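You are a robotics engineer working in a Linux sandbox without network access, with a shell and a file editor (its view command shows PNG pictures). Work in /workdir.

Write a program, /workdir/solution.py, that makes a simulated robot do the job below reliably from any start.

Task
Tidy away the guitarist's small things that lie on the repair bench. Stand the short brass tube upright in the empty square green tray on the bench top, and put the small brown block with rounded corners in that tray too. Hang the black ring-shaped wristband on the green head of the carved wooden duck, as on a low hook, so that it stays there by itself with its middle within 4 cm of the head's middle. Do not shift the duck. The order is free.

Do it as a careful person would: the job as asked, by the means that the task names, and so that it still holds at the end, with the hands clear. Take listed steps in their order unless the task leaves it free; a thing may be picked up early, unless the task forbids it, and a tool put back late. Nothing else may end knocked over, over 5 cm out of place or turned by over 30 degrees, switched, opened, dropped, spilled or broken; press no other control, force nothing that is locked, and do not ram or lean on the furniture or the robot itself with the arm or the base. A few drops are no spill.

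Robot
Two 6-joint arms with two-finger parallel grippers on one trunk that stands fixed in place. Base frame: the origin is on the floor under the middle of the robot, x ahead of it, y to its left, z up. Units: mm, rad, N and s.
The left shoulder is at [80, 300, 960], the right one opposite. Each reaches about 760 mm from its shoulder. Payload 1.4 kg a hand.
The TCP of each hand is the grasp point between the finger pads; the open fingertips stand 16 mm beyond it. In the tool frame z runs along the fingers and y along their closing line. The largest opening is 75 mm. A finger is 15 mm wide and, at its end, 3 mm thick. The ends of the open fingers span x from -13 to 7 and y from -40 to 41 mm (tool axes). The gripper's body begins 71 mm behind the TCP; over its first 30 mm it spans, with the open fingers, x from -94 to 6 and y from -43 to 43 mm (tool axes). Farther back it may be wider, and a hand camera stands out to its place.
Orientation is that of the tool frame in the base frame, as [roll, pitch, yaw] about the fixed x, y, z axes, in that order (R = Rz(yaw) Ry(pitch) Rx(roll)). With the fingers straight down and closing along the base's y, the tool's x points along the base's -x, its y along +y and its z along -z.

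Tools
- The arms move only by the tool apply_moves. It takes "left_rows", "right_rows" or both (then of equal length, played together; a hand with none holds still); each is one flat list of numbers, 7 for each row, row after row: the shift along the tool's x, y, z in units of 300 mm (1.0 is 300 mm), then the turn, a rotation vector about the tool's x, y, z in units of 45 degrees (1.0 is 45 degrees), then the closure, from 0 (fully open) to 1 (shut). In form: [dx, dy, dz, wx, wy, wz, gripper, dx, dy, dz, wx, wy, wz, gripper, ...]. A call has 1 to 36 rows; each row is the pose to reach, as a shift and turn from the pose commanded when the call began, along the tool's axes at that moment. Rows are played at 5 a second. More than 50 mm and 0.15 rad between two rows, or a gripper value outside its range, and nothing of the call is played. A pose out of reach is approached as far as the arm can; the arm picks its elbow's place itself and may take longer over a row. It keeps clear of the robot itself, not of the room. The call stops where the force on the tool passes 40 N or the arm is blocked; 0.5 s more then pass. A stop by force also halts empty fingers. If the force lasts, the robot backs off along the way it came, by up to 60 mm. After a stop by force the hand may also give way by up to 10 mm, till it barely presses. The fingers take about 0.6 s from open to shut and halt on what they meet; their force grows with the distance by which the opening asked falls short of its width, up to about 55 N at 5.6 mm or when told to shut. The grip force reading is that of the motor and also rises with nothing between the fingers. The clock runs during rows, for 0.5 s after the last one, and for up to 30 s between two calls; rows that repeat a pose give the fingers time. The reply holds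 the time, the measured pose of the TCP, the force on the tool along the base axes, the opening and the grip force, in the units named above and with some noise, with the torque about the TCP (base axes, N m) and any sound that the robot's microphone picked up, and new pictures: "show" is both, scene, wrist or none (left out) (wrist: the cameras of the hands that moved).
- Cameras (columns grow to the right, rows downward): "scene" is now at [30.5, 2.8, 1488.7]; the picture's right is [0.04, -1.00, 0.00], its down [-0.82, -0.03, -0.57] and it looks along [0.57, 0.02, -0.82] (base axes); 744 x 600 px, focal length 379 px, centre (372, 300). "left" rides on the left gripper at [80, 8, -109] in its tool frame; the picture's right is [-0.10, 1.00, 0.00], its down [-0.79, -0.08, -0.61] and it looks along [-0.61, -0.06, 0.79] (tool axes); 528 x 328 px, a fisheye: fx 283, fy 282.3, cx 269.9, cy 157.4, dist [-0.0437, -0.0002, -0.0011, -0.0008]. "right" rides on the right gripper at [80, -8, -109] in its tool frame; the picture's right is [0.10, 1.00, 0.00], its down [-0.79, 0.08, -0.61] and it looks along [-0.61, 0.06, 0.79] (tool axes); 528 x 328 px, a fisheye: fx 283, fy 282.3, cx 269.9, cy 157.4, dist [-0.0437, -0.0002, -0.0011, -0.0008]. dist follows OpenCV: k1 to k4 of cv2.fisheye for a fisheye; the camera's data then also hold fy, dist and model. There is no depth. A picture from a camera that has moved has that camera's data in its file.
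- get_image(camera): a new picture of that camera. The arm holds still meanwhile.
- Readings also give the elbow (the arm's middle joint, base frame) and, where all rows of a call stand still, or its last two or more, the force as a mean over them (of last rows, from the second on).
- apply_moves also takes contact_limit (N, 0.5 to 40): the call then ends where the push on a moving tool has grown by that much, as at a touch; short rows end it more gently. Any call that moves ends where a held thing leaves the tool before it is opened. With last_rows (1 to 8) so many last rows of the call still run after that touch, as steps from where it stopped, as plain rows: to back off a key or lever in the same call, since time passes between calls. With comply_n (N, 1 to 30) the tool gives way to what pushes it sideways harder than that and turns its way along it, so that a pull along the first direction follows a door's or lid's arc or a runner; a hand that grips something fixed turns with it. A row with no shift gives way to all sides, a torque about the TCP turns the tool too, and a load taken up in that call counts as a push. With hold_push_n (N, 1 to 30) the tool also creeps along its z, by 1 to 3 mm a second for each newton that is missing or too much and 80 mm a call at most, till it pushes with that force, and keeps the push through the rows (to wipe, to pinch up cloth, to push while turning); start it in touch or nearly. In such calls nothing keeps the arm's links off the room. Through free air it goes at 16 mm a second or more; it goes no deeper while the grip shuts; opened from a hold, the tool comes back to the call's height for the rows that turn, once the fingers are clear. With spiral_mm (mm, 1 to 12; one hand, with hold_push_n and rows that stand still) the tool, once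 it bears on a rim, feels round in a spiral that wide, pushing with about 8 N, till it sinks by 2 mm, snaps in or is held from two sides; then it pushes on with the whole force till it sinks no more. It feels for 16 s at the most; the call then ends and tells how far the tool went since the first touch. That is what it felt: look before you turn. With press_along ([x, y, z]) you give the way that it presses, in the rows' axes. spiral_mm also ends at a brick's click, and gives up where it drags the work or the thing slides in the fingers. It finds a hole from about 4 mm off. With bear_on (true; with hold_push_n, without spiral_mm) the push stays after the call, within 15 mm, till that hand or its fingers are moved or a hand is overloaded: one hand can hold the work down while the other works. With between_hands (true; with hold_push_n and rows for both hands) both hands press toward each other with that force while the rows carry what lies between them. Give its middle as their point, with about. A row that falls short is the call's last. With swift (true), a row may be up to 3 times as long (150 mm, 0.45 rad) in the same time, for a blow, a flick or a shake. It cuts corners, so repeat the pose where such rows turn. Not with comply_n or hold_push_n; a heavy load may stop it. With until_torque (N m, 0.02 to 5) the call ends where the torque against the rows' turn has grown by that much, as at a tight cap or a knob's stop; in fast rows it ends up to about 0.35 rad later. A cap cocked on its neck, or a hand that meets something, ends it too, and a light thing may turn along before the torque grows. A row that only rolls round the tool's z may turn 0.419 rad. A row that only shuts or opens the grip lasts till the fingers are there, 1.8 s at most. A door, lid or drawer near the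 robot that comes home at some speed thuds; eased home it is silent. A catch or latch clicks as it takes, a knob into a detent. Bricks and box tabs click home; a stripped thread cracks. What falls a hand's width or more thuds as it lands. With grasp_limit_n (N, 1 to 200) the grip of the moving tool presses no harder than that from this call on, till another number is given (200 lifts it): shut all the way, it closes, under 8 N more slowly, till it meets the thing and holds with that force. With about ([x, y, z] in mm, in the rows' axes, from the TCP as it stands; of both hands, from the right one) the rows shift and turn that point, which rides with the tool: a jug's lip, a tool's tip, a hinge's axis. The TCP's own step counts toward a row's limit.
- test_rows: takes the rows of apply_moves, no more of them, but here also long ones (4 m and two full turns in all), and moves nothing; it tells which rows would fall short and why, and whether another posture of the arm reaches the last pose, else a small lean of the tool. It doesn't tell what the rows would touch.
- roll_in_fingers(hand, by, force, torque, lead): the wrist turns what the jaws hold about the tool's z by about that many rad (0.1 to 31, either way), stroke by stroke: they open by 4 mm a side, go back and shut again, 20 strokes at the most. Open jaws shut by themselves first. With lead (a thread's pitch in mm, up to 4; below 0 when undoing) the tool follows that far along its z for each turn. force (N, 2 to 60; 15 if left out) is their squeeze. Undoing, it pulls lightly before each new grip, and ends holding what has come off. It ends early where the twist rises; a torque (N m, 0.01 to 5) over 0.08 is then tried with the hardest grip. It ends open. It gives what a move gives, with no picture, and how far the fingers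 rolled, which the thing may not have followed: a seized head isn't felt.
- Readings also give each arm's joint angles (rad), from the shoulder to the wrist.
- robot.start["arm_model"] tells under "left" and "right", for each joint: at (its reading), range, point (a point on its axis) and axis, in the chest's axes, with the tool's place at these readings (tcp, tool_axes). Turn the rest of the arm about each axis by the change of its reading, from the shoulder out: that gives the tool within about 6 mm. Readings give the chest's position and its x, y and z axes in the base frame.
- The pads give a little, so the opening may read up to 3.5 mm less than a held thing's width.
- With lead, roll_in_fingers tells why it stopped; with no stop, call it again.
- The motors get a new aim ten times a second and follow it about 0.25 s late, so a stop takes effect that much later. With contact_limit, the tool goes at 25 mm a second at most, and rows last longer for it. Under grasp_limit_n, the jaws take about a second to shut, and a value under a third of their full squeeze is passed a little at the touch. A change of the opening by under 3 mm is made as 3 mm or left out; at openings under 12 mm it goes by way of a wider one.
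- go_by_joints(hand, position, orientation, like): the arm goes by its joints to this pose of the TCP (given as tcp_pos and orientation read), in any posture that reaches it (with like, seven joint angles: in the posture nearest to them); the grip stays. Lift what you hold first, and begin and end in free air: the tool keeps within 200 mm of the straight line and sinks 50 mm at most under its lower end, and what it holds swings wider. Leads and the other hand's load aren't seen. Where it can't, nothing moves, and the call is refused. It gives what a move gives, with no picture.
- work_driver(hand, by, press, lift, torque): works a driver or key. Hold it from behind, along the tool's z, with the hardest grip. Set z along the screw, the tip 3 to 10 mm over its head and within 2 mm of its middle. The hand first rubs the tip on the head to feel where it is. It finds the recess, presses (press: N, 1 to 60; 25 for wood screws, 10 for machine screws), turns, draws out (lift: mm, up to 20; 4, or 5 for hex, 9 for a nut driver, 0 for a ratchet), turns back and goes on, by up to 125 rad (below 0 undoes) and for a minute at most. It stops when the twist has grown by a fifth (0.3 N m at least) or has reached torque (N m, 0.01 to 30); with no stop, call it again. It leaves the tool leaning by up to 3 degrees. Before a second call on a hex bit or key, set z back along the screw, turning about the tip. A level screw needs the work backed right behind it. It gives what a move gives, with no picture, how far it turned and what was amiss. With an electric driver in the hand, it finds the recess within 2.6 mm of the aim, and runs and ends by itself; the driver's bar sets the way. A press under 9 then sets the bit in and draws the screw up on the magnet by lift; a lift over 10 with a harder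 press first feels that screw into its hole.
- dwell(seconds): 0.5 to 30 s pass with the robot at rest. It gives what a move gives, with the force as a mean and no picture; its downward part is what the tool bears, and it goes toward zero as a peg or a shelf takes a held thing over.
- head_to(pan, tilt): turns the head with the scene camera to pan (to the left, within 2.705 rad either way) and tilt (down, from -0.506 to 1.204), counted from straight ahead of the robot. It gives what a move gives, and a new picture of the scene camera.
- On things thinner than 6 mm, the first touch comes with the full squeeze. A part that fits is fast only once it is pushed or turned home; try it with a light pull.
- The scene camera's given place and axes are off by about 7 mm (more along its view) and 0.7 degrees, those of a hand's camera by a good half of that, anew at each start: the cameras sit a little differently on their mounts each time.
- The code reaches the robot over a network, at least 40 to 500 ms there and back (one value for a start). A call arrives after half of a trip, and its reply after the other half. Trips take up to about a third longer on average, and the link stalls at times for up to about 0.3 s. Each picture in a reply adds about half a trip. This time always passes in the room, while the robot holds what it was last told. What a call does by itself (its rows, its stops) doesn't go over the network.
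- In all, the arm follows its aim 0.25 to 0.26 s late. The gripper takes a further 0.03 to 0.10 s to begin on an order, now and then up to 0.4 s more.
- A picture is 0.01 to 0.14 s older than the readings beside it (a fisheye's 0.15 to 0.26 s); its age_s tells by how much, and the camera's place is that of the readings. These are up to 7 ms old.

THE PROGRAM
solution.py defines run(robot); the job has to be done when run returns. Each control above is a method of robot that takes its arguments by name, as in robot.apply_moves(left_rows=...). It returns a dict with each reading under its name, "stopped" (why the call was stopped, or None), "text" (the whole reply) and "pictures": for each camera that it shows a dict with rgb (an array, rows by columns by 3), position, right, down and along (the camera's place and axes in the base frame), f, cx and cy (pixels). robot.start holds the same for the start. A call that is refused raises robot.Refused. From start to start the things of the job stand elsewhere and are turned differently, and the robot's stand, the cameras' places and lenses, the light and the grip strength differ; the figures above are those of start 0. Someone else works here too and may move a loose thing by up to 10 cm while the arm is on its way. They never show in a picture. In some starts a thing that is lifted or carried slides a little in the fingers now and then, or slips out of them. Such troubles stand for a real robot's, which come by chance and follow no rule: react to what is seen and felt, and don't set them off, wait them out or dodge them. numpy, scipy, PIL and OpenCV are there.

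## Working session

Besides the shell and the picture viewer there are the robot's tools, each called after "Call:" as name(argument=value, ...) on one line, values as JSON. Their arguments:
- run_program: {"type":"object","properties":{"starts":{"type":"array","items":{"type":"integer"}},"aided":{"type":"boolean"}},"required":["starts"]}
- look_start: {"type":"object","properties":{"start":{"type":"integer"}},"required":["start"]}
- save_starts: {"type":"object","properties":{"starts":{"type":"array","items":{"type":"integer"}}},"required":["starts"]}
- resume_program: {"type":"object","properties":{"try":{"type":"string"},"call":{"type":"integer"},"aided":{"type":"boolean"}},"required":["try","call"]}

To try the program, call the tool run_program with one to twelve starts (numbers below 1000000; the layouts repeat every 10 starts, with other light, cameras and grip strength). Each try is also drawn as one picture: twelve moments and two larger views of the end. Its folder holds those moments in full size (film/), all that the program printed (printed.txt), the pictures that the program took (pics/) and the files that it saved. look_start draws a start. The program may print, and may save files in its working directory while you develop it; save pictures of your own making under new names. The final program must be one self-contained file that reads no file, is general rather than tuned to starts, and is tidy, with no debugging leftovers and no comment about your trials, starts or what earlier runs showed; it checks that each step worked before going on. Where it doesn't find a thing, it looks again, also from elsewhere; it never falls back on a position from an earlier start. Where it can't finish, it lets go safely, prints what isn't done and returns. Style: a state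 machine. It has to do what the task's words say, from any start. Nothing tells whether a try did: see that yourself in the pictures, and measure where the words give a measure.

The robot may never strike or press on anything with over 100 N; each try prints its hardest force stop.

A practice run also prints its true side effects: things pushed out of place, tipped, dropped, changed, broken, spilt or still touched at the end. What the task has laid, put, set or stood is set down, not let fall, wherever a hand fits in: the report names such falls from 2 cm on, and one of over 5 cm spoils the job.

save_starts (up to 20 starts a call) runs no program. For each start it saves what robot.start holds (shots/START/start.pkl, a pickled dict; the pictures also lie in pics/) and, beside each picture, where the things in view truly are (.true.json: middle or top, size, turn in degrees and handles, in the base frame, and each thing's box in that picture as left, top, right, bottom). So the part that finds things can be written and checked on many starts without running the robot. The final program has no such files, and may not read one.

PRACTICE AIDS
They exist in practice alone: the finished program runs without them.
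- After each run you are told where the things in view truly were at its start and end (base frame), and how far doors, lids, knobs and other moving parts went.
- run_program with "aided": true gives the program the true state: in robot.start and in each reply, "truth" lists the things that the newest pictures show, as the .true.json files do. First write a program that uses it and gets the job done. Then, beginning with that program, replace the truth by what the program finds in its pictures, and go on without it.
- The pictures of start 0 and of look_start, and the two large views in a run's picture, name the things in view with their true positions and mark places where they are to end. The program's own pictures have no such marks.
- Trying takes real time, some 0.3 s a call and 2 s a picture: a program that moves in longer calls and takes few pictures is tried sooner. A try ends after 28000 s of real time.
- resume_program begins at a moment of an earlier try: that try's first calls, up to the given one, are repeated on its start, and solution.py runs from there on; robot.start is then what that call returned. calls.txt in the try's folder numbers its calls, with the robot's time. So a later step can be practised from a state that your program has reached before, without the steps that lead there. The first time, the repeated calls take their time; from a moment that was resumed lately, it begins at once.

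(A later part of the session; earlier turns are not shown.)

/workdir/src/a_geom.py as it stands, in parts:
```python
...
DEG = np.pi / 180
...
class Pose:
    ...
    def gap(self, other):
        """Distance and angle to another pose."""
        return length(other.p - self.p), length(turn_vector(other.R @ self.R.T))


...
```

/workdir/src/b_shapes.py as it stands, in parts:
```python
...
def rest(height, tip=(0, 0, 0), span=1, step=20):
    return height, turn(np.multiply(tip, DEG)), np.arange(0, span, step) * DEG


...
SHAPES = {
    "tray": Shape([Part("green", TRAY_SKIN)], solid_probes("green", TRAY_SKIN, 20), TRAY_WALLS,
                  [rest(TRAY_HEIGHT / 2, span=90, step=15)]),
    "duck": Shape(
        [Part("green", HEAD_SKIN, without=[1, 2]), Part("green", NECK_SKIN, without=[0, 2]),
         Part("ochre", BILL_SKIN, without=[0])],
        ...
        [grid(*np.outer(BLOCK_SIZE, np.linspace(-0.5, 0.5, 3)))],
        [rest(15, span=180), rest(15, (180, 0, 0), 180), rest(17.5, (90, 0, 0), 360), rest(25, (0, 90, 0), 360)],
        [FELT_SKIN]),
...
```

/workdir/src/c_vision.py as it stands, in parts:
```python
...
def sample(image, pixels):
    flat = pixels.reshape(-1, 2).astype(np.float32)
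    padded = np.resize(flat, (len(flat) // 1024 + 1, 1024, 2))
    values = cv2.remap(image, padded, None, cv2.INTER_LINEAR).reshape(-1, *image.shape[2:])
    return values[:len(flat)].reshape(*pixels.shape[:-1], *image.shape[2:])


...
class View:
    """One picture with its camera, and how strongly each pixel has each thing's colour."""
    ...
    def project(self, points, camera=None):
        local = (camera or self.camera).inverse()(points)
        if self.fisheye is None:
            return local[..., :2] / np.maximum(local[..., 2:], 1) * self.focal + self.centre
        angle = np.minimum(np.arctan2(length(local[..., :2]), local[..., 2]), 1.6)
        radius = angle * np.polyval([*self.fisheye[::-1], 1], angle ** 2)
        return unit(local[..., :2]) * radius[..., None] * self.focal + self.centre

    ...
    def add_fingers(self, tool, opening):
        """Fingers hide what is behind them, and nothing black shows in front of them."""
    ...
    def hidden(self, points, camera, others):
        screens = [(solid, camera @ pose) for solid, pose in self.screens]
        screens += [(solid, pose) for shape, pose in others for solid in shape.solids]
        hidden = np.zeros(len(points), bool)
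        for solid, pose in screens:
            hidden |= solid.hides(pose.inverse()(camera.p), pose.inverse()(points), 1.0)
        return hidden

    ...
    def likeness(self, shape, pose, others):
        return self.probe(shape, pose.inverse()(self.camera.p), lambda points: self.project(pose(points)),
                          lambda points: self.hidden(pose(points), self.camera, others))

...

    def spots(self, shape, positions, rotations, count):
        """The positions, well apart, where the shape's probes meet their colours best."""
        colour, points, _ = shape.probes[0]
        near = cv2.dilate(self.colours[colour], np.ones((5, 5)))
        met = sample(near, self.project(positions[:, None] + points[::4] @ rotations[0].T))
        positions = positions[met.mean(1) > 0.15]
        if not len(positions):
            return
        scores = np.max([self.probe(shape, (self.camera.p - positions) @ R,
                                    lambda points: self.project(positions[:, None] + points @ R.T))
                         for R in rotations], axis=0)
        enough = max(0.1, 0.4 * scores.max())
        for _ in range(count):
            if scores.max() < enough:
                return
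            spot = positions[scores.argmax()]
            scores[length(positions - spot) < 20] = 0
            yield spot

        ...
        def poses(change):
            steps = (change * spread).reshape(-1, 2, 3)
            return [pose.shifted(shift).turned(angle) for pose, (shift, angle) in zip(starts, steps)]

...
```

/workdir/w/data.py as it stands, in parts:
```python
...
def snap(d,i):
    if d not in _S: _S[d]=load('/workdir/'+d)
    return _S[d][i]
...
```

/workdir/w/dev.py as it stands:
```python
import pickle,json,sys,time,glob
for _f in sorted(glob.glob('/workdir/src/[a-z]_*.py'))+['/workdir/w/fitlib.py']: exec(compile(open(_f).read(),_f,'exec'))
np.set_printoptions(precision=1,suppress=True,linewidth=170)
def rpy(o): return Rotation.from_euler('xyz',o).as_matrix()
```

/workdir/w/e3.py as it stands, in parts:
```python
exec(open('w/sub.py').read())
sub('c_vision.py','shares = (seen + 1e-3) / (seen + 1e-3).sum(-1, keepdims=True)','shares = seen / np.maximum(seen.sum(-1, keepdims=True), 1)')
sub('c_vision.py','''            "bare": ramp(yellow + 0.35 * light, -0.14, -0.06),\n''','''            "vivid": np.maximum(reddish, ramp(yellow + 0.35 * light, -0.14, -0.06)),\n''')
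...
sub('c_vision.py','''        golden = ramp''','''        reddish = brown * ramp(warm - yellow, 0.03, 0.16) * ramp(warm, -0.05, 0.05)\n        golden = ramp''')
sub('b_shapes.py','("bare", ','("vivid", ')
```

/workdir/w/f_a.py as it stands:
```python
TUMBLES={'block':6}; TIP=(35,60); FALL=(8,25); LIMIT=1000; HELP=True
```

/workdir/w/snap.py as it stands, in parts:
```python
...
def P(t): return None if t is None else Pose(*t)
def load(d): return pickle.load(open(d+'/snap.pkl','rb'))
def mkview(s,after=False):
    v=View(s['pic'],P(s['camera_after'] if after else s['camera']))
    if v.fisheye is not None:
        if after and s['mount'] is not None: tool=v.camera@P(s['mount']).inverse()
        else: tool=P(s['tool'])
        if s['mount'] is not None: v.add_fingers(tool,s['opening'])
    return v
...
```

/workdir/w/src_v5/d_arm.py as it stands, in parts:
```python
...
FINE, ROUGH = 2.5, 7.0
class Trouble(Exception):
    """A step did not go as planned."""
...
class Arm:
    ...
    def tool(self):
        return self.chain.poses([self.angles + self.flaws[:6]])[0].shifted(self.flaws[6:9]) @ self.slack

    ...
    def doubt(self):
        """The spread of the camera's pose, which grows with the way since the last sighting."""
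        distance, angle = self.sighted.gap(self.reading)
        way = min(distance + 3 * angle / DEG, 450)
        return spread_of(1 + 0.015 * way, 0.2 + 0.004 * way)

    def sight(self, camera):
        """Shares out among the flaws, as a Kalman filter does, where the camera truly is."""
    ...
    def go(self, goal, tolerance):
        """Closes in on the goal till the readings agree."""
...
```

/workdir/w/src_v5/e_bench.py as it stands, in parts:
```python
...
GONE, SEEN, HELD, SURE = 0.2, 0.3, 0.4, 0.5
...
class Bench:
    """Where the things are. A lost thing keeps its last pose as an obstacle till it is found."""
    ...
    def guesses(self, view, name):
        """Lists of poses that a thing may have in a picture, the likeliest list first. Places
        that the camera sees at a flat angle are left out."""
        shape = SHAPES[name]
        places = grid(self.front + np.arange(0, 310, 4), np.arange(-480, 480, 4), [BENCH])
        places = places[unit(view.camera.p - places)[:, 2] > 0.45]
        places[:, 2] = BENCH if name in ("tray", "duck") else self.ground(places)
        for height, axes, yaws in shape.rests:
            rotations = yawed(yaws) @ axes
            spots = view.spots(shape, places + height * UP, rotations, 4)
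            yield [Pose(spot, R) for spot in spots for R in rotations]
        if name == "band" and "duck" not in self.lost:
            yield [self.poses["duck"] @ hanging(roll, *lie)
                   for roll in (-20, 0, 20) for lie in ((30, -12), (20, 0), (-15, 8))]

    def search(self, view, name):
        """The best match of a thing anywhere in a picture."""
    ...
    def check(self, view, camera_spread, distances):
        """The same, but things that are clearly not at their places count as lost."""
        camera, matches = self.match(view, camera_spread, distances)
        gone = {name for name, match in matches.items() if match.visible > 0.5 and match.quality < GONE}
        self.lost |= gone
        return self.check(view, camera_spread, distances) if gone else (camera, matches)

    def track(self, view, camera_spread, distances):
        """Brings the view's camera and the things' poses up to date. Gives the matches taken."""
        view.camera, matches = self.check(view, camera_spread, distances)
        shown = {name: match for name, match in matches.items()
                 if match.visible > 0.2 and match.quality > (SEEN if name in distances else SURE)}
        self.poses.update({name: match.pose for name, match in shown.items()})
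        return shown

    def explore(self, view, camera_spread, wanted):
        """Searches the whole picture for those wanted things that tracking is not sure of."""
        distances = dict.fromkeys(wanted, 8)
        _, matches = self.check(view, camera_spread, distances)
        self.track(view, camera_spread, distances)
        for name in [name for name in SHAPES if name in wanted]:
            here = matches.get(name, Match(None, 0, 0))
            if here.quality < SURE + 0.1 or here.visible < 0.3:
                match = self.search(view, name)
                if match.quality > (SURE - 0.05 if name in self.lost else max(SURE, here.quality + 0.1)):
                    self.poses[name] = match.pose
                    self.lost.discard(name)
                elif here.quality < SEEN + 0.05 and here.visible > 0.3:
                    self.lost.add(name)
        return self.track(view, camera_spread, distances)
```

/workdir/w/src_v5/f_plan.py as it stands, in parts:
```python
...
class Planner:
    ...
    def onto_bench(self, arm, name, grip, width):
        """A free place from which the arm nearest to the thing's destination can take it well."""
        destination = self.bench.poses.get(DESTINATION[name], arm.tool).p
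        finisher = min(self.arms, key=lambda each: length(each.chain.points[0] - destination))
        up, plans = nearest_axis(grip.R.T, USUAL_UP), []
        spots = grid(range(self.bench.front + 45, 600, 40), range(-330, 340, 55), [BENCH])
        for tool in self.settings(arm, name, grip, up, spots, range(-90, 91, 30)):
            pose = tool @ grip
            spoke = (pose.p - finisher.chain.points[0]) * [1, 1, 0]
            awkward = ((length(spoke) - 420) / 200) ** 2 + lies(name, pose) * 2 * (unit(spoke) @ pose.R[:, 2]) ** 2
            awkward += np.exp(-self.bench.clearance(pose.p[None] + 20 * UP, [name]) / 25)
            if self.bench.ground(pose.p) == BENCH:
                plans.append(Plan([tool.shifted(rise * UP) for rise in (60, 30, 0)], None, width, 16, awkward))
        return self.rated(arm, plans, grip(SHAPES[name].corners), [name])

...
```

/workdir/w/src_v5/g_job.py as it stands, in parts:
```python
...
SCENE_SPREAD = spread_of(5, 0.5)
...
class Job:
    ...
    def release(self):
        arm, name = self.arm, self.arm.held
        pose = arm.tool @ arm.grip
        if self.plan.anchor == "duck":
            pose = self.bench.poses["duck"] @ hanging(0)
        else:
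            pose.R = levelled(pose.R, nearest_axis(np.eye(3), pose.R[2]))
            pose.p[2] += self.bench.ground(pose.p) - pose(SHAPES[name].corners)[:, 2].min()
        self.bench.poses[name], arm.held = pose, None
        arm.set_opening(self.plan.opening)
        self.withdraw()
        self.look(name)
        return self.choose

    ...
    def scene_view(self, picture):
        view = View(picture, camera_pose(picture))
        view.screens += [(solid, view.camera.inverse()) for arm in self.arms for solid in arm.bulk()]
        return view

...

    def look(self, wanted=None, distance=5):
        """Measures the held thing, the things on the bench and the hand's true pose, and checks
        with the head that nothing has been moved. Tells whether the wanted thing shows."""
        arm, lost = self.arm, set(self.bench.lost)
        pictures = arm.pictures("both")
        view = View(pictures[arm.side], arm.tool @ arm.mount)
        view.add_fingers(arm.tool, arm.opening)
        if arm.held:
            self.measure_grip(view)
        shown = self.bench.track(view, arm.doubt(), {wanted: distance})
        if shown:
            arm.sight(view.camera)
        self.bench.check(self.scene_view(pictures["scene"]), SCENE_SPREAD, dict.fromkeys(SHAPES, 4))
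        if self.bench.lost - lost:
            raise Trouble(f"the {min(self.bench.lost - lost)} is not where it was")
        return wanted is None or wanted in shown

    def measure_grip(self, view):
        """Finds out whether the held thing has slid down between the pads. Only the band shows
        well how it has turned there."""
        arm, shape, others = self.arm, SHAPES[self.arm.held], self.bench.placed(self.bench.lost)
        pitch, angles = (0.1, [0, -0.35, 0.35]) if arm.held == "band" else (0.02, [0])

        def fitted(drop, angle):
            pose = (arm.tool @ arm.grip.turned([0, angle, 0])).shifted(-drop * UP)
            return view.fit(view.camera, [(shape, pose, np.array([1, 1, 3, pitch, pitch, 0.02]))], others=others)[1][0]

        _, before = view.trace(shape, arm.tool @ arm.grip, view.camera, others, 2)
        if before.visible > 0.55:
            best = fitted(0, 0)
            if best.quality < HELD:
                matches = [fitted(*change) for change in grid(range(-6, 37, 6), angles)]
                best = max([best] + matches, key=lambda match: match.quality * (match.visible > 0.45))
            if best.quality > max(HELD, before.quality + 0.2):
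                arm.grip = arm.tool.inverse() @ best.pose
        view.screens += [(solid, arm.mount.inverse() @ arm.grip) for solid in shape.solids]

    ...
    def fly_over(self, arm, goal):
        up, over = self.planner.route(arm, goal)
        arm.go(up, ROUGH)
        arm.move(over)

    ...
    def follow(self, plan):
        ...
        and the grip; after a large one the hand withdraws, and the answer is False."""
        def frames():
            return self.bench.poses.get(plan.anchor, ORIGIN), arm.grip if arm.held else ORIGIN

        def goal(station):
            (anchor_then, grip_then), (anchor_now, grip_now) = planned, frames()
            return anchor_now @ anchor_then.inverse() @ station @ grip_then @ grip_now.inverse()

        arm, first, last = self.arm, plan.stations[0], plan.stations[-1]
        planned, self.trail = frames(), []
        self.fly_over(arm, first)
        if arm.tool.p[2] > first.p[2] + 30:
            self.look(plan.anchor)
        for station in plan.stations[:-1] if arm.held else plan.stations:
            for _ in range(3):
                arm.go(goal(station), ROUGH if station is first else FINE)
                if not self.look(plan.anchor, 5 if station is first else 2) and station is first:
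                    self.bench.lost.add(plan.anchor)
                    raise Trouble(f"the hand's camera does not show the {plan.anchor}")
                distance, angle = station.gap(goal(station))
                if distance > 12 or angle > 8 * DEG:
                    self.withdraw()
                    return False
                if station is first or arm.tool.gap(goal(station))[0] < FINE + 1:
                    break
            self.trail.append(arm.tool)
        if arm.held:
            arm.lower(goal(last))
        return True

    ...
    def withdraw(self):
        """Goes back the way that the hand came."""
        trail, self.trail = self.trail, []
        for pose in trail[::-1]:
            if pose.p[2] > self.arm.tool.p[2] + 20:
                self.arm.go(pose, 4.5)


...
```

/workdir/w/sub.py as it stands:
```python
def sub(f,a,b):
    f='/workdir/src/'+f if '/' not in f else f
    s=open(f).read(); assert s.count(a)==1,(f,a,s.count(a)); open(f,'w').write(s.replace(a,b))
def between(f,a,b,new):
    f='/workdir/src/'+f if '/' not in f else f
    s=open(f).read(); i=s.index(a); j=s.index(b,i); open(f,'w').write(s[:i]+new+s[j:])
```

View /workdir/w/sheet.png

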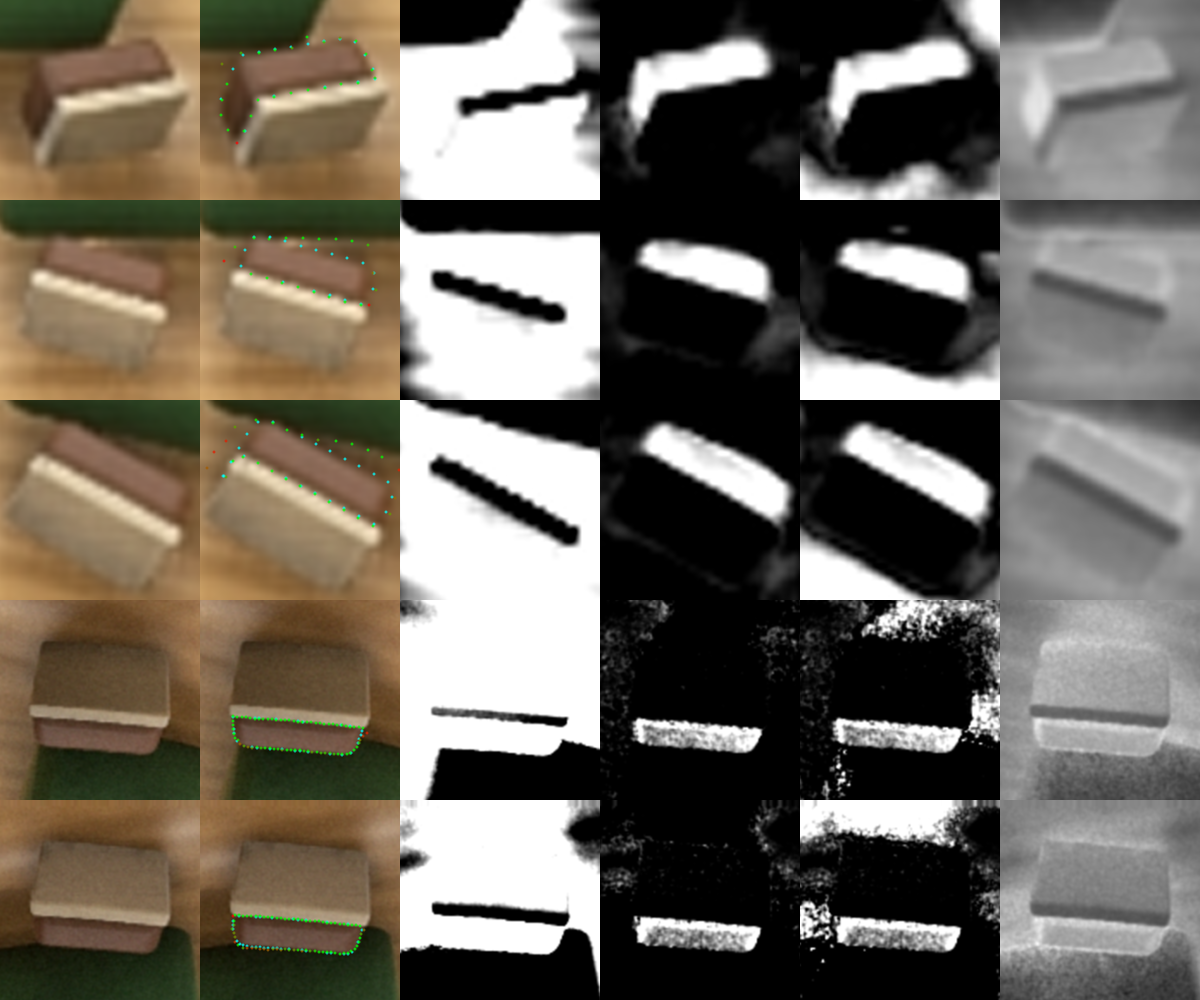

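```bash
cd /workdir; cat > w/t_felt4.py <<'E'
exec(open('/workdir/w/snap.py').read().split("if __name__")[0])
S=load('runs/025_start31')
for i in (30,41):
    s=S[i]; v=mkview(s,True); b=Bench(); b.poses={n:P(p) for n,p in s['after'].items() if n!='block'}; b.lost={'block'}; b.front=424
    for G in b.guesses(v,'block'):
        d={}
        for g in G: d.setdefault(tuple(g.p),[]).append(v.likeness(SHAPES['block'],g,[]))
        print(i,[(np.array(k)[:2].round(),round(float(max(x)),2)) for k,x in d.items()])
E
python3 w/t_felt4.py | sed 's/array//g'
```

```text
30 [(([604., 184.]), 0.87), (([628., 188.]), 0.84), (([648., 192.]), 0.78), (([696., 212.]), 0.67)]
30 [(([ 556., -272.]), 0.72), (([ 560., -252.]), 0.54), (([ 568., -288.]), 0.5), (([ 544., -240.]), 0.44)]
30 [(([604., 184.]), 0.82), (([640., 192.]), 0.81), (([584., 184.]), 0.73), (([ 532., -276.]), 0.71)]
30 [(([560., 180.]), 0.53), (([536., 204.]), 0.52), (([584., 188.]), 0.51), (([680., 220.]), 0.5)]
41 [(([604., 184.]), 0.85), (([628., 188.]), 0.83), (([648., 192.]), 0.78), (([692., 208.]), 0.68)]
41 [(([ 556., -204.]), 0.88), (([ 552., -224.]), 0.64), (([ 568., -188.]), 0.58), (([ 556., -172.]), 0.38)]
41 [(([ 524., -192.]), 0.86), (([604., 184.]), 0.82), (([640., 192.]), 0.81), (([584., 184.]), 0.73)]
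41 [(([ 512., -196.]), 0.69), (([532., 204.]), 0.53), (([556., 180.]), 0.52), (([588., 188.]), 0.51)]
```

```bash
cd /workdir; cat > w/e4.py <<'E'
exec(open('w/sub.py').read())
between('c_vision.py','    def spots(','        if not len(positions):','''    def spots(self, shape, positions, rotations, others, count):
        """The positions, well apart, where the shape's probes meet their colours best."""
        colour, points, _ = shape.probes[0]
        placed = positions[:, None] + points[::4] @ rotations[0].T
        met = sample(cv2.dilate(self.colours[colour], np.ones((5, 5))), self.project(placed)) > 0.3
        met[met] = ~self.hidden(placed[met], self.camera, others)
        positions = positions[met.mean(1) > 0.15]
''')
sub('e_bench.py','rotations, 4)','rotations, self.placed(self.lost | {name}), 4)')
sub('b_shapes.py','rest(15, (180, 0, 0), 180), rest(17.5, (90, 0, 0), 360), rest(25, (0, 90, 0), 360)]','rest(17.5, (90, 0, 0), 360), rest(25, (0, 90, 0), 360), rest(15, (180, 0, 0), 180)]')
E
python3 w/e4.py; python3 w/t_felt2.py | sed 's/np.float64//g; s/array//g; s/{.*}//' | cut -c1-200; python3 w/ev7.py block 025_start30 025_start31 025_start35 023_start43 023_start45 023_start47 023_start48 -a | grep -v '#0 '; python3 w/ev3.py 012_ | cut -c1-170
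```

```text
031_scene  0.64/1.00 (([ 518.9, -197.9,  867.5]), ([ 1. , -0.2,  0. ]), ([0.2, 1. , 0. ]), (0.82)) 4.2s
032_scene  0.62/1.00 (([ 519.1, -198.2,  867.5]), ([ 1. , -0.1,  0. ]), ([0.1, 1. , 0. ]), (0.76)) 4.2s
033_scene  0.49/1.00 (([ 519. , -198.3,  867.5]), ([ 1. , -0.1,  0. ]), ([0.1, 1. , 0. ]), (0.78)) 4.6s
037_right  0.54/1.00 (([ 518.5, -196.1,  867.5]), ([ 1. , -0.2,  0. ]), ([0.2, 1. , 0. ]), (0.78)) 4.0s
042_left  0.79/1.00 (([ 517.5, -195.1,  867.5]), ([ 1. , -0.2,  0. ]), ([0.2, 1. , 0. ]), (0.79)) 2.5s
048_right  0.87/1.00 (([ 518. , -197.1,  867.5]), ([ 1. , -0.2,  0. ]), ([0.2, 1. , 0. ]), (0.83)) 1.8s
053_left  0.48/0.49 (([678.8,  83. , 875. ]), ([ 1. , -0.3,  0. ]), ([ 0., -0., -1.]), (0.76)) 4.6s
074_scene  0.54/1.00 (([ 518.9, -197.9,  867.5]), ([ 1. , -0.1,  0. ]), ([0.1, 1. , 0. ]), (0.8)) 4.4s
BAD 31#41 s [ 522. -191.  867.] t90: q0.43/1.0 e2 t90 6s
BAD 43#17 s [ 448. -243.  875.] t90: q0.69/1.0 e11 t0 8s
BAD 43#36 w [ 666. -179.  879.] t90: q0.35/0.9 e4 t90 3s
BAD 43#50 s [ 665. -178.  879.] t90: q0.44/1.0 e3 t90 5s
BAD 45#12 s [ 486. -150.  867.] t90: q0.77/1.0 e2 t0 1s
43 of 51 q [45.1 47.  75.7]
band/scene        22 q [0.53 0.59 0.67] err [0.3 0.4 0.7] up 0.0 false [0.02 0.02 0.03] like [0.79 0.84 0.88] f 0
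band_hung/scene   11 q [0.69 0.7  0.72] err [0.6 0.9 1.4] up 2.0 false [0.   0.   0.02] like [0.56 0.58 0.59] f 0
band_hung/wrist    6 q [0.62 0.62 0.65] err [0.1 0.4 0.5] up 0.0 false [0.35 0.41 0.41] like [0.72 0.74 0.78] f 0.97
block/scene       33 q [0.64 0.86 0.87] err [0.5 0.8 1.6] up 0.0 false [0.26 0.37 0.41] like [0.59 0.67 0.73] f 0.6
block/wrist        2 q [0.87 0.87 0.88] err [0.3 0.4 0.4] up 0.0 false [0.36 0.42 0.46] like [0.62 0.65 0.75] f 0.55
duck/scene        33 q [0.65 0.68 0.71] err [0.6 0.8 1.1] up 0.0 false [0.   0.   0.44] like [1.49 1.57 1.58] f 1.04
duck/wrist         6 q [0.67 0.69 0.73] err [0.2 0.2 0.3] up 0.0 false [0.22 0.28 0.28] like [0.85 1.05 1.31] f 0
tray/scene        33 q [0.86 0.89 0.91] err [0.5 0.6 1.5] up 0.0 false [0. 0. 0.] like [0.78 0.79 0.81] f 0
tray/wrist none visible; false 0.21235428629254527
tube/scene        33 q [0.72 0.75 0.81] err [0.3 1.1 1.3] up 0.0 false [0.06 0.11 0.21] like [0.52 0.54 0.6 ] f 0
tube/wrist none visible; false 0.17528013845298354
FALSE duck/scene 12_start23 0 0.44 1.04 [608. -66. 965.]
FALSE block/wrist 12_start23 40 0.46 0.55 [ 584. -141.  878.]
```

```bash
cd /workdir; cat > w/e5.py <<'E'
exec(open('w/sub.py').read())
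sub('e_bench.py','''    def explore(self''','''    def seek(self, view, name, least):
        """Moves a thing to its best match in the picture, if that is good enough."""
        match = self.search(view, name)
        if match.quality > least:
            self.poses[name] = match.pose
            self.lost.discard(name)
        return match.quality > least

    def explore(self''')
between('e_bench.py','''                match = self.search(view, name)
                if match.quality > (SURE - 0.05''','''        return self.track(view, camera_spread, distances)''','''                least = SURE - 0.05 if name in self.lost else max(SURE, here.quality + 0.1)
                if not self.seek(view, name, least) and here.quality < SEEN + 0.05 and here.visible > 0.3:
                    self.lost.add(name)
''')
between('g_job.py','    def look(self','    def measure_grip','''    def look(self, wanted=None, distance=5, seek=False):
        """Measures the held thing, the things on the bench and the hand's true pose, and checks
        with the head that nothing has been moved. Tells whether the wanted thing shows; with
        `seek`, it is searched for if it does not show well."""
        arm, lost = self.arm, set(self.bench.lost)
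        pictures = arm.pictures("both")
        view = View(pictures[arm.side], arm.tool @ arm.mount)
        view.add_fingers(arm.tool, arm.opening)
        if arm.held:
            self.measure_grip(view)
        shown = self.bench.track(view, arm.doubt(), {wanted: distance})
        if shown:
            arm.sight(view.camera)
        quality = shown[wanted].quality if wanted in shown else 0
        found = seek and quality < SURE and self.bench.seek(view, wanted, SURE + 0.1)
        self.bench.check(self.scene_view(pictures["scene"]), SCENE_SPREAD, dict.fromkeys(SHAPES, 4))
        if self.bench.lost - lost:
            raise Trouble(f"the {min(self.bench.lost - lost)} is not where it was")
        return found or wanted is None or wanted in shown

''')
between('g_job.py','        arm, first, last = self.arm','            self.trail.append','''        def strayed(station):
            distance, angle = station.gap(goal(station))
            return distance > 12 or angle > 8 * DEG

        arm, first, last = self.arm, plan.stations[0], plan.stations[-1]
        planned, self.trail = frames(), []
        self.fly_over(arm, first)
        if arm.tool.p[2] > first.p[2] + 30:
            self.look(plan.anchor, seek=not arm.held)
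        if strayed(first):
            return False
        for station in plan.stations[:-1] if arm.held else plan.stations:
            for _ in range(3):
                arm.go(goal(station), ROUGH if station is first else FINE)
                if station is not first:
                    self.look(plan.anchor, 2)
                elif not self.look(plan.anchor, seek=not arm.held):
                    self.bench.lost.add(plan.anchor)
                    raise Trouble(f"the hand's camera does not show the {plan.anchor}")
                if strayed(station):
                    self.withdraw()
                    return False
                if station is first or arm.tool.gap(goal(station))[0] < FINE + 1:
                    break
''')
E
python3 w/e5.py; python3 w/p3.py block 24; python3 w/p3.py tube 24 -v
```

```text
BAD 11 [ 610. -119.] axis0 room8: NONE 0s
BAD 18 [584. 130.] axis168 room9: NONE 0s
BAD 21 [ 623. -133.] axis80 room0: NONE 0s
21 of 24
ok  0 [647. -25.] axis7 room4: r lean48 0.4+0.4>[ 467. -275.]ax94 | r lean-32 0.6+0.5>TRAY |  15s
ok  1 [557. -21.] axis20 room50: r lean36 0.2+0.2>[ 467. -330.]ax86 | r lean-32 0.6+0.5>TRAY |  18s
ok  2 [628. -47.] axis37 room21: r lean44 0.4+0.3>[ 467. -330.]ax86 | r lean-32 0.6+0.5>TRAY |  17s
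ok  3 [517. -44.] axis53 room45: r lean28 0.1+0.2>[ 467. -330.]ax86 | r lean-32 0.6+0.5>TRAY |  26s
ok  4 [490. -66.] axis142 room50: r lean-32 0.4+0.5>TRAY |  11s
ok  5 [393. -16.] axis115 room50: r lean-32 0.4+0.5>TRAY |  15s
ok  6 [484. -78.] axis90 room50: r lean-32 0.5+0.5>TRAY |  11s
ok  7 [468. -39.] axis90 room50: r lean-32 0.7+0.5>TRAY |  9s
ok  8 [447. -62.] axis136 room50: r lean-32 0.4+0.5>TRAY |  12s
ok  9 [ 528. -123.] axis132 room10: r lean-32 0.4+0.5>TRAY |  6s
ok  10 [618. -96.] axis60 room14: r lean48 0.5+0.2>[ 467. -220.]ax101 | r lean-32 0.7+0.5>TRAY |  16s
BAD 11 [584.  23.] axis12 room50: l lean48 0.3+0.2>[ 467. -110.]ax105 | l lean44 0.1+0.2>[ 467. -110.]ax105 | l lean44 0.1+0.2>[ 467. -110.]ax105 | l lean44 0.1+0.2>[ 467. -110.]ax105 | l lean44 0.1+0.2>[ 467. -110.]ax105 |  56s
ok  12 [653.  -1.] axis43 room14: r lean52 0.5+0.6>[ 467. -330.]ax86 | r lean-32 0.6+0.5>TRAY |  17s
BAD 13 [491. -17.] axis105 room50: l lean44 0.2+0.2>[ 467. -110.]ax105 | l lean44 0.1+0.2>[ 467. -110.]ax105 | l lean44 0.1+0.2>[ 467. -110.]ax105 | l lean44 0.1+0.2>[ 467. -110.]ax105 | l lean44 0.1+0.2>[ 467. -110.]ax105 |  61s
ok  14 [ 523. -145.] axis165 room3: r lean32 0.1+0.2>[ 467. -330.]ax86 | r lean-32 0.6+0.5>TRAY |  19s
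ok  15 [498. -76.] axis18 room50: r lean24 0.1+0.2>[ 417. -110.]ax118 | r lean-32 0.6+0.5>TRAY |  20s
ok  16 [638. -90.] axis171 room48: r lean44 0.3+0.3>[ 467. -330.]ax86 | r lean-32 0.6+0.5>TRAY |  18s
ok  17 [470. -52.] axis148 room50: r lean-32 0.5+0.5>TRAY |  9s
ok  18 [457.  40.] axis33 room50: r lean32 0.2+0.2>[ 467. -330.]ax86 | r lean-32 0.6+0.5>TRAY |  27s
ok  19 [566. -19.] axis24 room50: r lean36 0.2+0.2>[ 467. -330.]ax86 | r lean-32 0.6+0.5>TRAY |  20s
ok  20 [675. -81.] axis40 room41: r lean52 0.4+0.6>[ 467. -275.]ax94 | r lean-32 0.6+0.5>TRAY |  16s
BAD 21 [ 592. -127.] axis36 room0: NONE 1s
ok  22 [594. -91.] axis82 room29: r lean44 0.3+0.1>[ 467. -220.]ax101 | r lean-32 0.6+0.5>TRAY |  18s
BAD 23 [656. -68.] axis46 room7: NONE 0s
20 of 24
```

```bash
cd /workdir; cat > w/e6.py <<'E'
exec(open('w/sub.py').read())
sub('f_plan.py','''[name]) / 25)\n''','''[name]) / 25) + (arm is not finisher)\n''')
sub('g_job.py','''        self.bench.poses[name], arm.held = pose, None\n''','''        if self.plan.anchor is None:
            self.planner.failures.append(arm.tool)
        self.bench.poses[name], arm.held = pose, None\n''')
E
python3 w/e6.py; sed -i 's/^HELP.*//' w/f_a.py; echo "TUMBLES={'tube':2}; TIP=(25,50); FALL=(8,30); LIMIT=900; HELP=False" > w/f_a.py; w/mk.sh w/f_a.py w/log.py w/tumble.py
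```

```text
(no output)
```

Call:
run_program(starts=[41,44,46], aided=true)

```text
start 41: the program ran to its end; ended at 221 s after 121 calls; force stops 0; side effects: slide tipped; picture: runs/026_start41/film.png
truly, at the start (base frame, mm): brass slide middle [516.0, -38.0, 880.0], turned -106.0 degrees; green tested tray top [620.0, -220.0, 853.0], turned 0.0 degrees; felt waxing block middle [625.0, -93.0, 865.0], turned -22.0 degrees; wristband middle [580.0, 10.0, 857.0], turned 0.0 degrees; carved duck middle [563.0, 200.0, 918.0], turned 0.0 degrees; green tested tray middle [620.0, -220.0, 875.0], turned 0.0 degrees; red instrument lead plug middle [710.0, 348.0, 857.0], turned 0.0 degrees; fuzz pedal foot button middle [748.0, -300.0, 897.0], slid to -0.0 (shut 0.0, open 3.0); rechargeable battery middle [734.0, -186.0, 859.0], turned 99.0 degrees; red instrument lead far plug middle [750.0, 338.0, 857.0], turned 0.0 degrees; red instrument lead middle [730.0, 174.0, 854.0]; guitar lead far plug middle [555.0, 628.0, 857.0], turned -1.0 degrees; rechargeable battery middle [734.0, -138.0, 859.0], turned 94.0 degrees; blue instrument lead plug middle [785.0, 348.0, 857.0], turned 0.0 degrees; fuzz pedal middle [790.0, -300.0, 870.0], turned -90.0 degrees; nine volt battery middle [734.0, -90.0, 859.0], turned 89.0 degrees
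truly, at the end (base frame, mm): brass slide middle [612.0, 129.0, 862.0], turned -93.0 degrees; green tested tray top [620.0, -220.0, 853.0], turned 0.0 degrees; felt waxing block middle [637.0, -202.0, 869.0], turned 25.0 degrees; wristband middle [512.0, 198.0, 953.0], turned 15.0 degrees; carved duck middle [563.0, 200.0, 918.0], turned 0.0 degrees; guitar lead far plug middle [555.0, 628.0, 857.0], turned -1.0 degrees; green tested tray middle [620.0, -220.0, 875.0], turned 0.0 degrees
truly, parts that move: fuzz pedal foot button slides from 0 (shut) to 3 (open) mm: -0 at the start, -0 to -0 on the way, -0 at the end; battery tester test button slides from 0 (shut) to 3 (open) mm: -0 at the start, -0 to -0 on the way, -0 at the end; fuzz pedal fuzz knob turns from 0 (shut) to 270 (open) degrees: 135 at the start, 135 to 135 on the way, 135 at the end; fuzz pedal level knob turns from 0 (shut) to 270 (open) degrees: 135 at the start, 135 to 135 on the way, 135 at the end
carry: the tube slipped out of the fingers
carry: the tube slipped out of the fingers
Not done: the tube does not stand in the tray

start 44: the program ran to its end; ended at 377 s after 189 calls; force stops 0; side effects: slide tipped; picture: runs/026_start44/film.png
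truly, at the start (base frame, mm): brass slide middle [572.0, -66.0, 880.0], turned -59.0 degrees; green tested tray top [620.0, -220.0, 853.0], turned 0.0 degrees; felt waxing block middle [454.0, -107.0, 865.0], turned -77.0 degrees; wristband middle [580.0, 10.0, 857.0], turned 0.0 degrees; carved duck middle [563.0, 200.0, 918.0], turned 0.0 degrees; green tested tray middle [620.0, -220.0, 875.0], turned 0.0 degrees; red instrument lead plug middle [710.0, 348.0, 857.0], turned 0.0 degrees; fuzz pedal foot button middle [748.0, -300.0, 897.0], slid to -0.0 (shut 0.0, open 3.0); red instrument lead far plug middle [750.0, 338.0, 857.0], turned 0.0 degrees; red instrument lead middle [730.0, 174.0, 854.0]; rechargeable battery middle [734.0, -186.0, 859.0], turned 99.0 degrees; guitar lead far plug middle [555.0, 628.0, 857.0], turned -1.0 degrees; rechargeable battery middle [734.0, -138.0, 859.0], turned 94.0 degrees; blue instrument lead plug middle [785.0, 348.0, 857.0], turned 0.0 degrees; fuzz pedal middle [790.0, -300.0, 870.0], turned -90.0 degrees; nine volt battery middle [734.0, -90.0, 859.0], turned 89.0 degrees
truly, at the end (base frame, mm): brass slide middle [620.0, -243.0, 884.0], turned -165.0 degrees; green tested tray top [620.0, -220.0, 853.0], turned 0.0 degrees; felt waxing block middle [659.0, -219.0, 869.0], turned -83.0 degrees; wristband middle [512.0, 196.0, 954.0], turned 15.0 degrees; carved duck middle [563.0, 200.0, 918.0], turned 0.0 degrees; guitar lead far plug middle [555.0, 628.0, 857.0], turned -1.0 degrees; green tested tray middle [620.0, -220.0, 875.0], turned 0.0 degrees
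truly, parts that move: fuzz pedal foot button slides from 0 (shut) to 3 (open) mm: -0 at the start, -0 to -0 on the way, -0 at the end; fuzz pedal fuzz knob turns from 0 (shut) to 270 (open) degrees: 135 at the start, 135 to 135 on the way, 135 at the end; battery tester test button slides from 0 (shut) to 3 (open) mm: -0 at the start, -0 to -0 on the way, -0 at the end; fuzz pedal level knob turns from 0 (shut) to 270 (open) degrees: 135 at the start, 135 to 135 on the way, 135 at the end
carry: the tube slipped out of the fingers
carry: the tube slipped out of the fingers
Done.

start 46: the program ran to its end; ended at 536 s after 246 calls; force stops 0; side effects: slide tipped; picture: runs/026_start46/film.png
truly, at the start (base frame, mm): brass slide middle [547.0, -71.0, 880.0], turned -101.0 degrees; green tested tray top [620.0, -220.0, 853.0], turned 0.0 degrees; felt waxing block middle [476.0, -33.0, 865.0], turned -37.0 degrees; wristband middle [580.0, 10.0, 857.0], turned 0.0 degrees; carved duck middle [563.0, 200.0, 918.0], turned 0.0 degrees; green tested tray middle [620.0, -220.0, 875.0], turned 0.0 degrees; red instrument lead plug middle [710.0, 348.0, 857.0], turned 0.0 degrees; fuzz pedal foot button middle [748.0, -300.0, 897.0], slid to -0.0 (shut 0.0, open 3.0); red instrument lead far plug middle [750.0, 338.0, 857.0], turned 0.0 degrees; red instrument lead middle [730.0, 174.0, 854.0]; rechargeable battery middle [734.0, -186.0, 859.0], turned 99.0 degrees; guitar lead far plug middle [555.0, 628.0, 857.0], turned -1.0 degrees; rechargeable battery middle [734.0, -138.0, 859.0], turned 94.0 degrees; blue instrument lead plug middle [785.0, 348.0, 857.0], turned 0.0 degrees; fuzz pedal middle [790.0, -300.0, 870.0], turned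 -90.0 degrees; nine volt battery middle [734.0, -90.0, 859.0], turned 89.0 degrees
truly, at the end (base frame, mm): 
truly, parts that move: fuzz pedal foot button slides from 0 (shut) to 3 (open) mm: -0 at the start, -0 to -0 on the way, -0 at the end; battery tester test button slides from 0 (shut) to 3 (open) mm: -0 at the start, -0 to -0 on the way, -0 at the end; fuzz pedal fuzz knob turns from 0 (shut) to 270 (open) degrees: 135 at the start, 135 to 135 on the way, 135 at the end; fuzz pedal level knob turns from 0 (shut) to 270 (open) degrees: 135 at the start, 135 to 135 on the way, 135 at the end; label printer print button slides from 0 (shut) to 3 (open) mm: -0 at the start, -0 to -0 on the way, -0 at the end
carry: the block slipped out of the fingers
carry: the tube slipped out of the fingers
carry: the tube slipped out of the fingers
approach: there is no free way for the right hand
carry: there is no place for the tube
carry: there is no place for the tube
carry: there is no place for the tube
carry: there is no place for the tube
carry: there is no place for the tube
carry: there is no place for the tube
carry: there is no place for the tube
carry: there is no place for the tube
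carry: there is no place for the tube
carry: there is no place for the tube
carry: there is no place for the tube
carry: there is no place for the tube
carry: there is no place for the tube
carry: there is no place for the tube
carry: there is no place for the tube
carry: there is no place for the tube
carry: there is no place for the tube
carry: there is no place for the tube
carry: there is no place for the tube
Not done: the tube does not stand in the tray
```

```bash
cd /workdir; for s in 41 44 46; do echo == $s; grep -E "FORCED|TROUBLE|search tube|truth|plan tube|gone|NO TUM|SOUND|END|STOP" runs/026_start$s/log.txt | sed 's/  */ /g; s/np.float64//g' | cut -c1-135 | awk '{k=$2$3$4$5$6; if(k!=p) print; p=k}' | head -40; done; grep END runs/026_start44/log.txt | cut -c1-500
```

```text
== 41
 10 search tube 0.85/1.0 [519.9 -42.1 880. ] up[0. 0. 1.]
 10 truth tube [516.0, -38.0, 880.0] 0 -106.0 ok
 10 plan tube right tube risk 0.08 open 55 at [520.6 -42. 892. ] lean 52 head 44 2.9s 
 29 search tube 0.00/0.0 
 29 truth tube [516.0, -38.0, 880.0] 0 -106.0 MISSED
 52 FORCED DROP tube [ 499.6 -210.2 892.8]
 69 search tube 0.56/0.7 [ 539.1 -198.8 862.5] up[-1. 0. 0.]
 69 truth tube [521.0, -194.0, 862.0] 90 -83.0 MISSED
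 166 plan tube right tube risk 0.22 open 55 at [ 542. -196.1 870.2] lean 36 head 3 2.4s 
 179 search tube 0.27/1.0 [735. -53.2 862.5] up[-1. 0. 0.]
 179 truth tube [521.0, -194.0, 862.0] 90 -83.0 MISSED
 202 FORCED DROP tube [604.7 71.4 899.4]
 221 search tube 0.59/1.0 [620. 121.8 862.5] up[-1. 0. 0.]
 221 truth tube [612.0, 129.0, 862.0] 90 -93.0 MISSED
 221 END effort 8 {'block': True, 'tube': False, 'band': True} [('tray', [620.0, -220.0, 875.0], 0), ('duck', [563.0, 200.0, 918.0], 0)
== 44
 10 search tube 0.81/1.0 [569.6 -66.2 880. ] up[0. 0. 1.]
 10 truth tube [572.0, -66.0, 880.0] 0 -59.0 ok
 84 plan tube right tube risk 0.09 open 55 at [570.6 -65.6 892. ] lean 40 head 40 2.0s 
 94 search tube 0.18/0.5 [716.8 -42.4 862.5] up[-1. 0. 0.]
 94 truth tube [572.0, -66.0, 880.0] 0 -59.0 MISSED
 116 FORCED DROP tube [ 489.8 -117.7 904.3]
 135 search tube 0.65/1.0 [ 445.7 -132.7 862.5] up[-1. 0. 0.]
 135 truth tube [450.0, -133.0, 862.0] 90 -43.0 ok
 202 plan tube right tube risk 0.10 open 55 at [ 453.9 -123.9 870.6] lean 12 head 46 8.1s 
 242 FORCED DROP tube [609.9 -47.2 888.3]
 261 search tube 0.70/1.0 [627.1 -53.2 862.5] up[-1. 0. 0.]
 261 truth tube [628.0, -51.0, 862.0] 90 -114.0 ok
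 261 plan tube left tube risk 0.36 open 55 at [634.6 -56.6 868.3] lean 52 head -23 0.8s 
 271 search tube 0.00/0.0 
 271 truth tube [628.0, -51.0, 862.0] 90 -114.0 MISSED
 274 search tube 0.40/0.7 [630.7 -54.9 862.5] up[-1. 0. 0.]
 274 truth tube [628.0, -51.0, 862.0] 90 -114.0 MISSED
 302 plan tube left None risk 1.36 open 39 at [ 468.5 -172.3 866.6] lean 52 head -79 1.2s err [-1.7 2. -3.8]
 308 plan tube right tube risk 0.59 open 55 at [ 467.1 -172.4 870.5] lean -32 head -80 6.3s 
 364 plan tube right tray risk 0.23 open 33 at [ 606.6 -246.6 896.8] lean 58 head -10 1.1s err [2.4 3.1 0.1]
 376 END effort 22 {'block': True, 'tube': True, 'band': True} [('tray', [620.0, -220.0, 875.0], 0), ('duck', [563.0, 200.0, 918.0], 0)
== 46
 9 search tube 0.60/1.0 [538.2 -69.9 880. ] up[0. 0. 1.]
 9 truth tube [547.0, -71.0, 880.0] 0 -101.0 ok
 54 STOP c27 stopped in row 6 (right hand): the held thing left the tool; the commanded pose is now the measured one
 54 TROUBLE Trouble('the block slipped out of the fingers')
 156 plan tube right tube risk 0.09 open 55 at [545.9 -70.6 892. ] lean 40 head 25 2.2s 
 164 search tube 0.18/1.0 [737. -44.4 862.5] up[-1. 0. 0.]
 186 FORCED DROP tube [ 500.9 -174.6 906.6]
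 202 search tube 0.67/1.0 [ 475.7 -194.7 862.5] up[-1. 0. 0.]
 265 plan tube right tube risk 0.10 open 55 at [ 485.3 -187.8 870.8] lean 16 head 33 7.6s 
 282 search tube 0.25/1.0 [737.3 -48.8 862.5] up[-1. 0. 0.]
 301 STOP c156 stopped in row 11 (right hand): the held thing left the tool; the commanded pose is now the measured one
 311 search tube 0.56/1.0 [ 503.4 -115.6 862.5] up[-1. 0. 0.]
 311 plan tube right tube risk 0.12 open 55 at [ 512.7 -116.9 870.8] lean 24 head -6 4.5s 
 326 search tube 0.18/1.0 [738. -43.9 862.5] up[-1. 0. 0.]
 354 plan tube right None risk 0.19 open 39 at [ 461.7 -320.7 869.4] lean 24 head 86 1.0s err [-1.3 0.1 -3.1]
 359 plan tube right tube risk 0.65 open 55 at [ 457.3 -346.4 870.7] lean -28 head -94 6.8s 
 368 TROUBLE Trouble('there is no free way for the right hand')
 377 plan tube right tube risk 0.61 open 55 at [ 459. -317.7 870.8] lean -24 head 86 6.7s 
 407 TROUBLE Trouble('there is no place for the tube')
 536 END effort 177 {'block': True, 'tube': False, 'band': True} []
  376 END effort 22 {'block': True, 'tube': True, 'band': True} [('tray', [620.0, -220.0, 875.0], 0), ('duck', [563.0, 200.0, 918.0], 0), ('band', [512.0, 196.0, 954.0], 33), ('block', [659.0, -219.0, 869.0], 0), ('tube', [620.0, -243.0, 884.0], 180)]
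```

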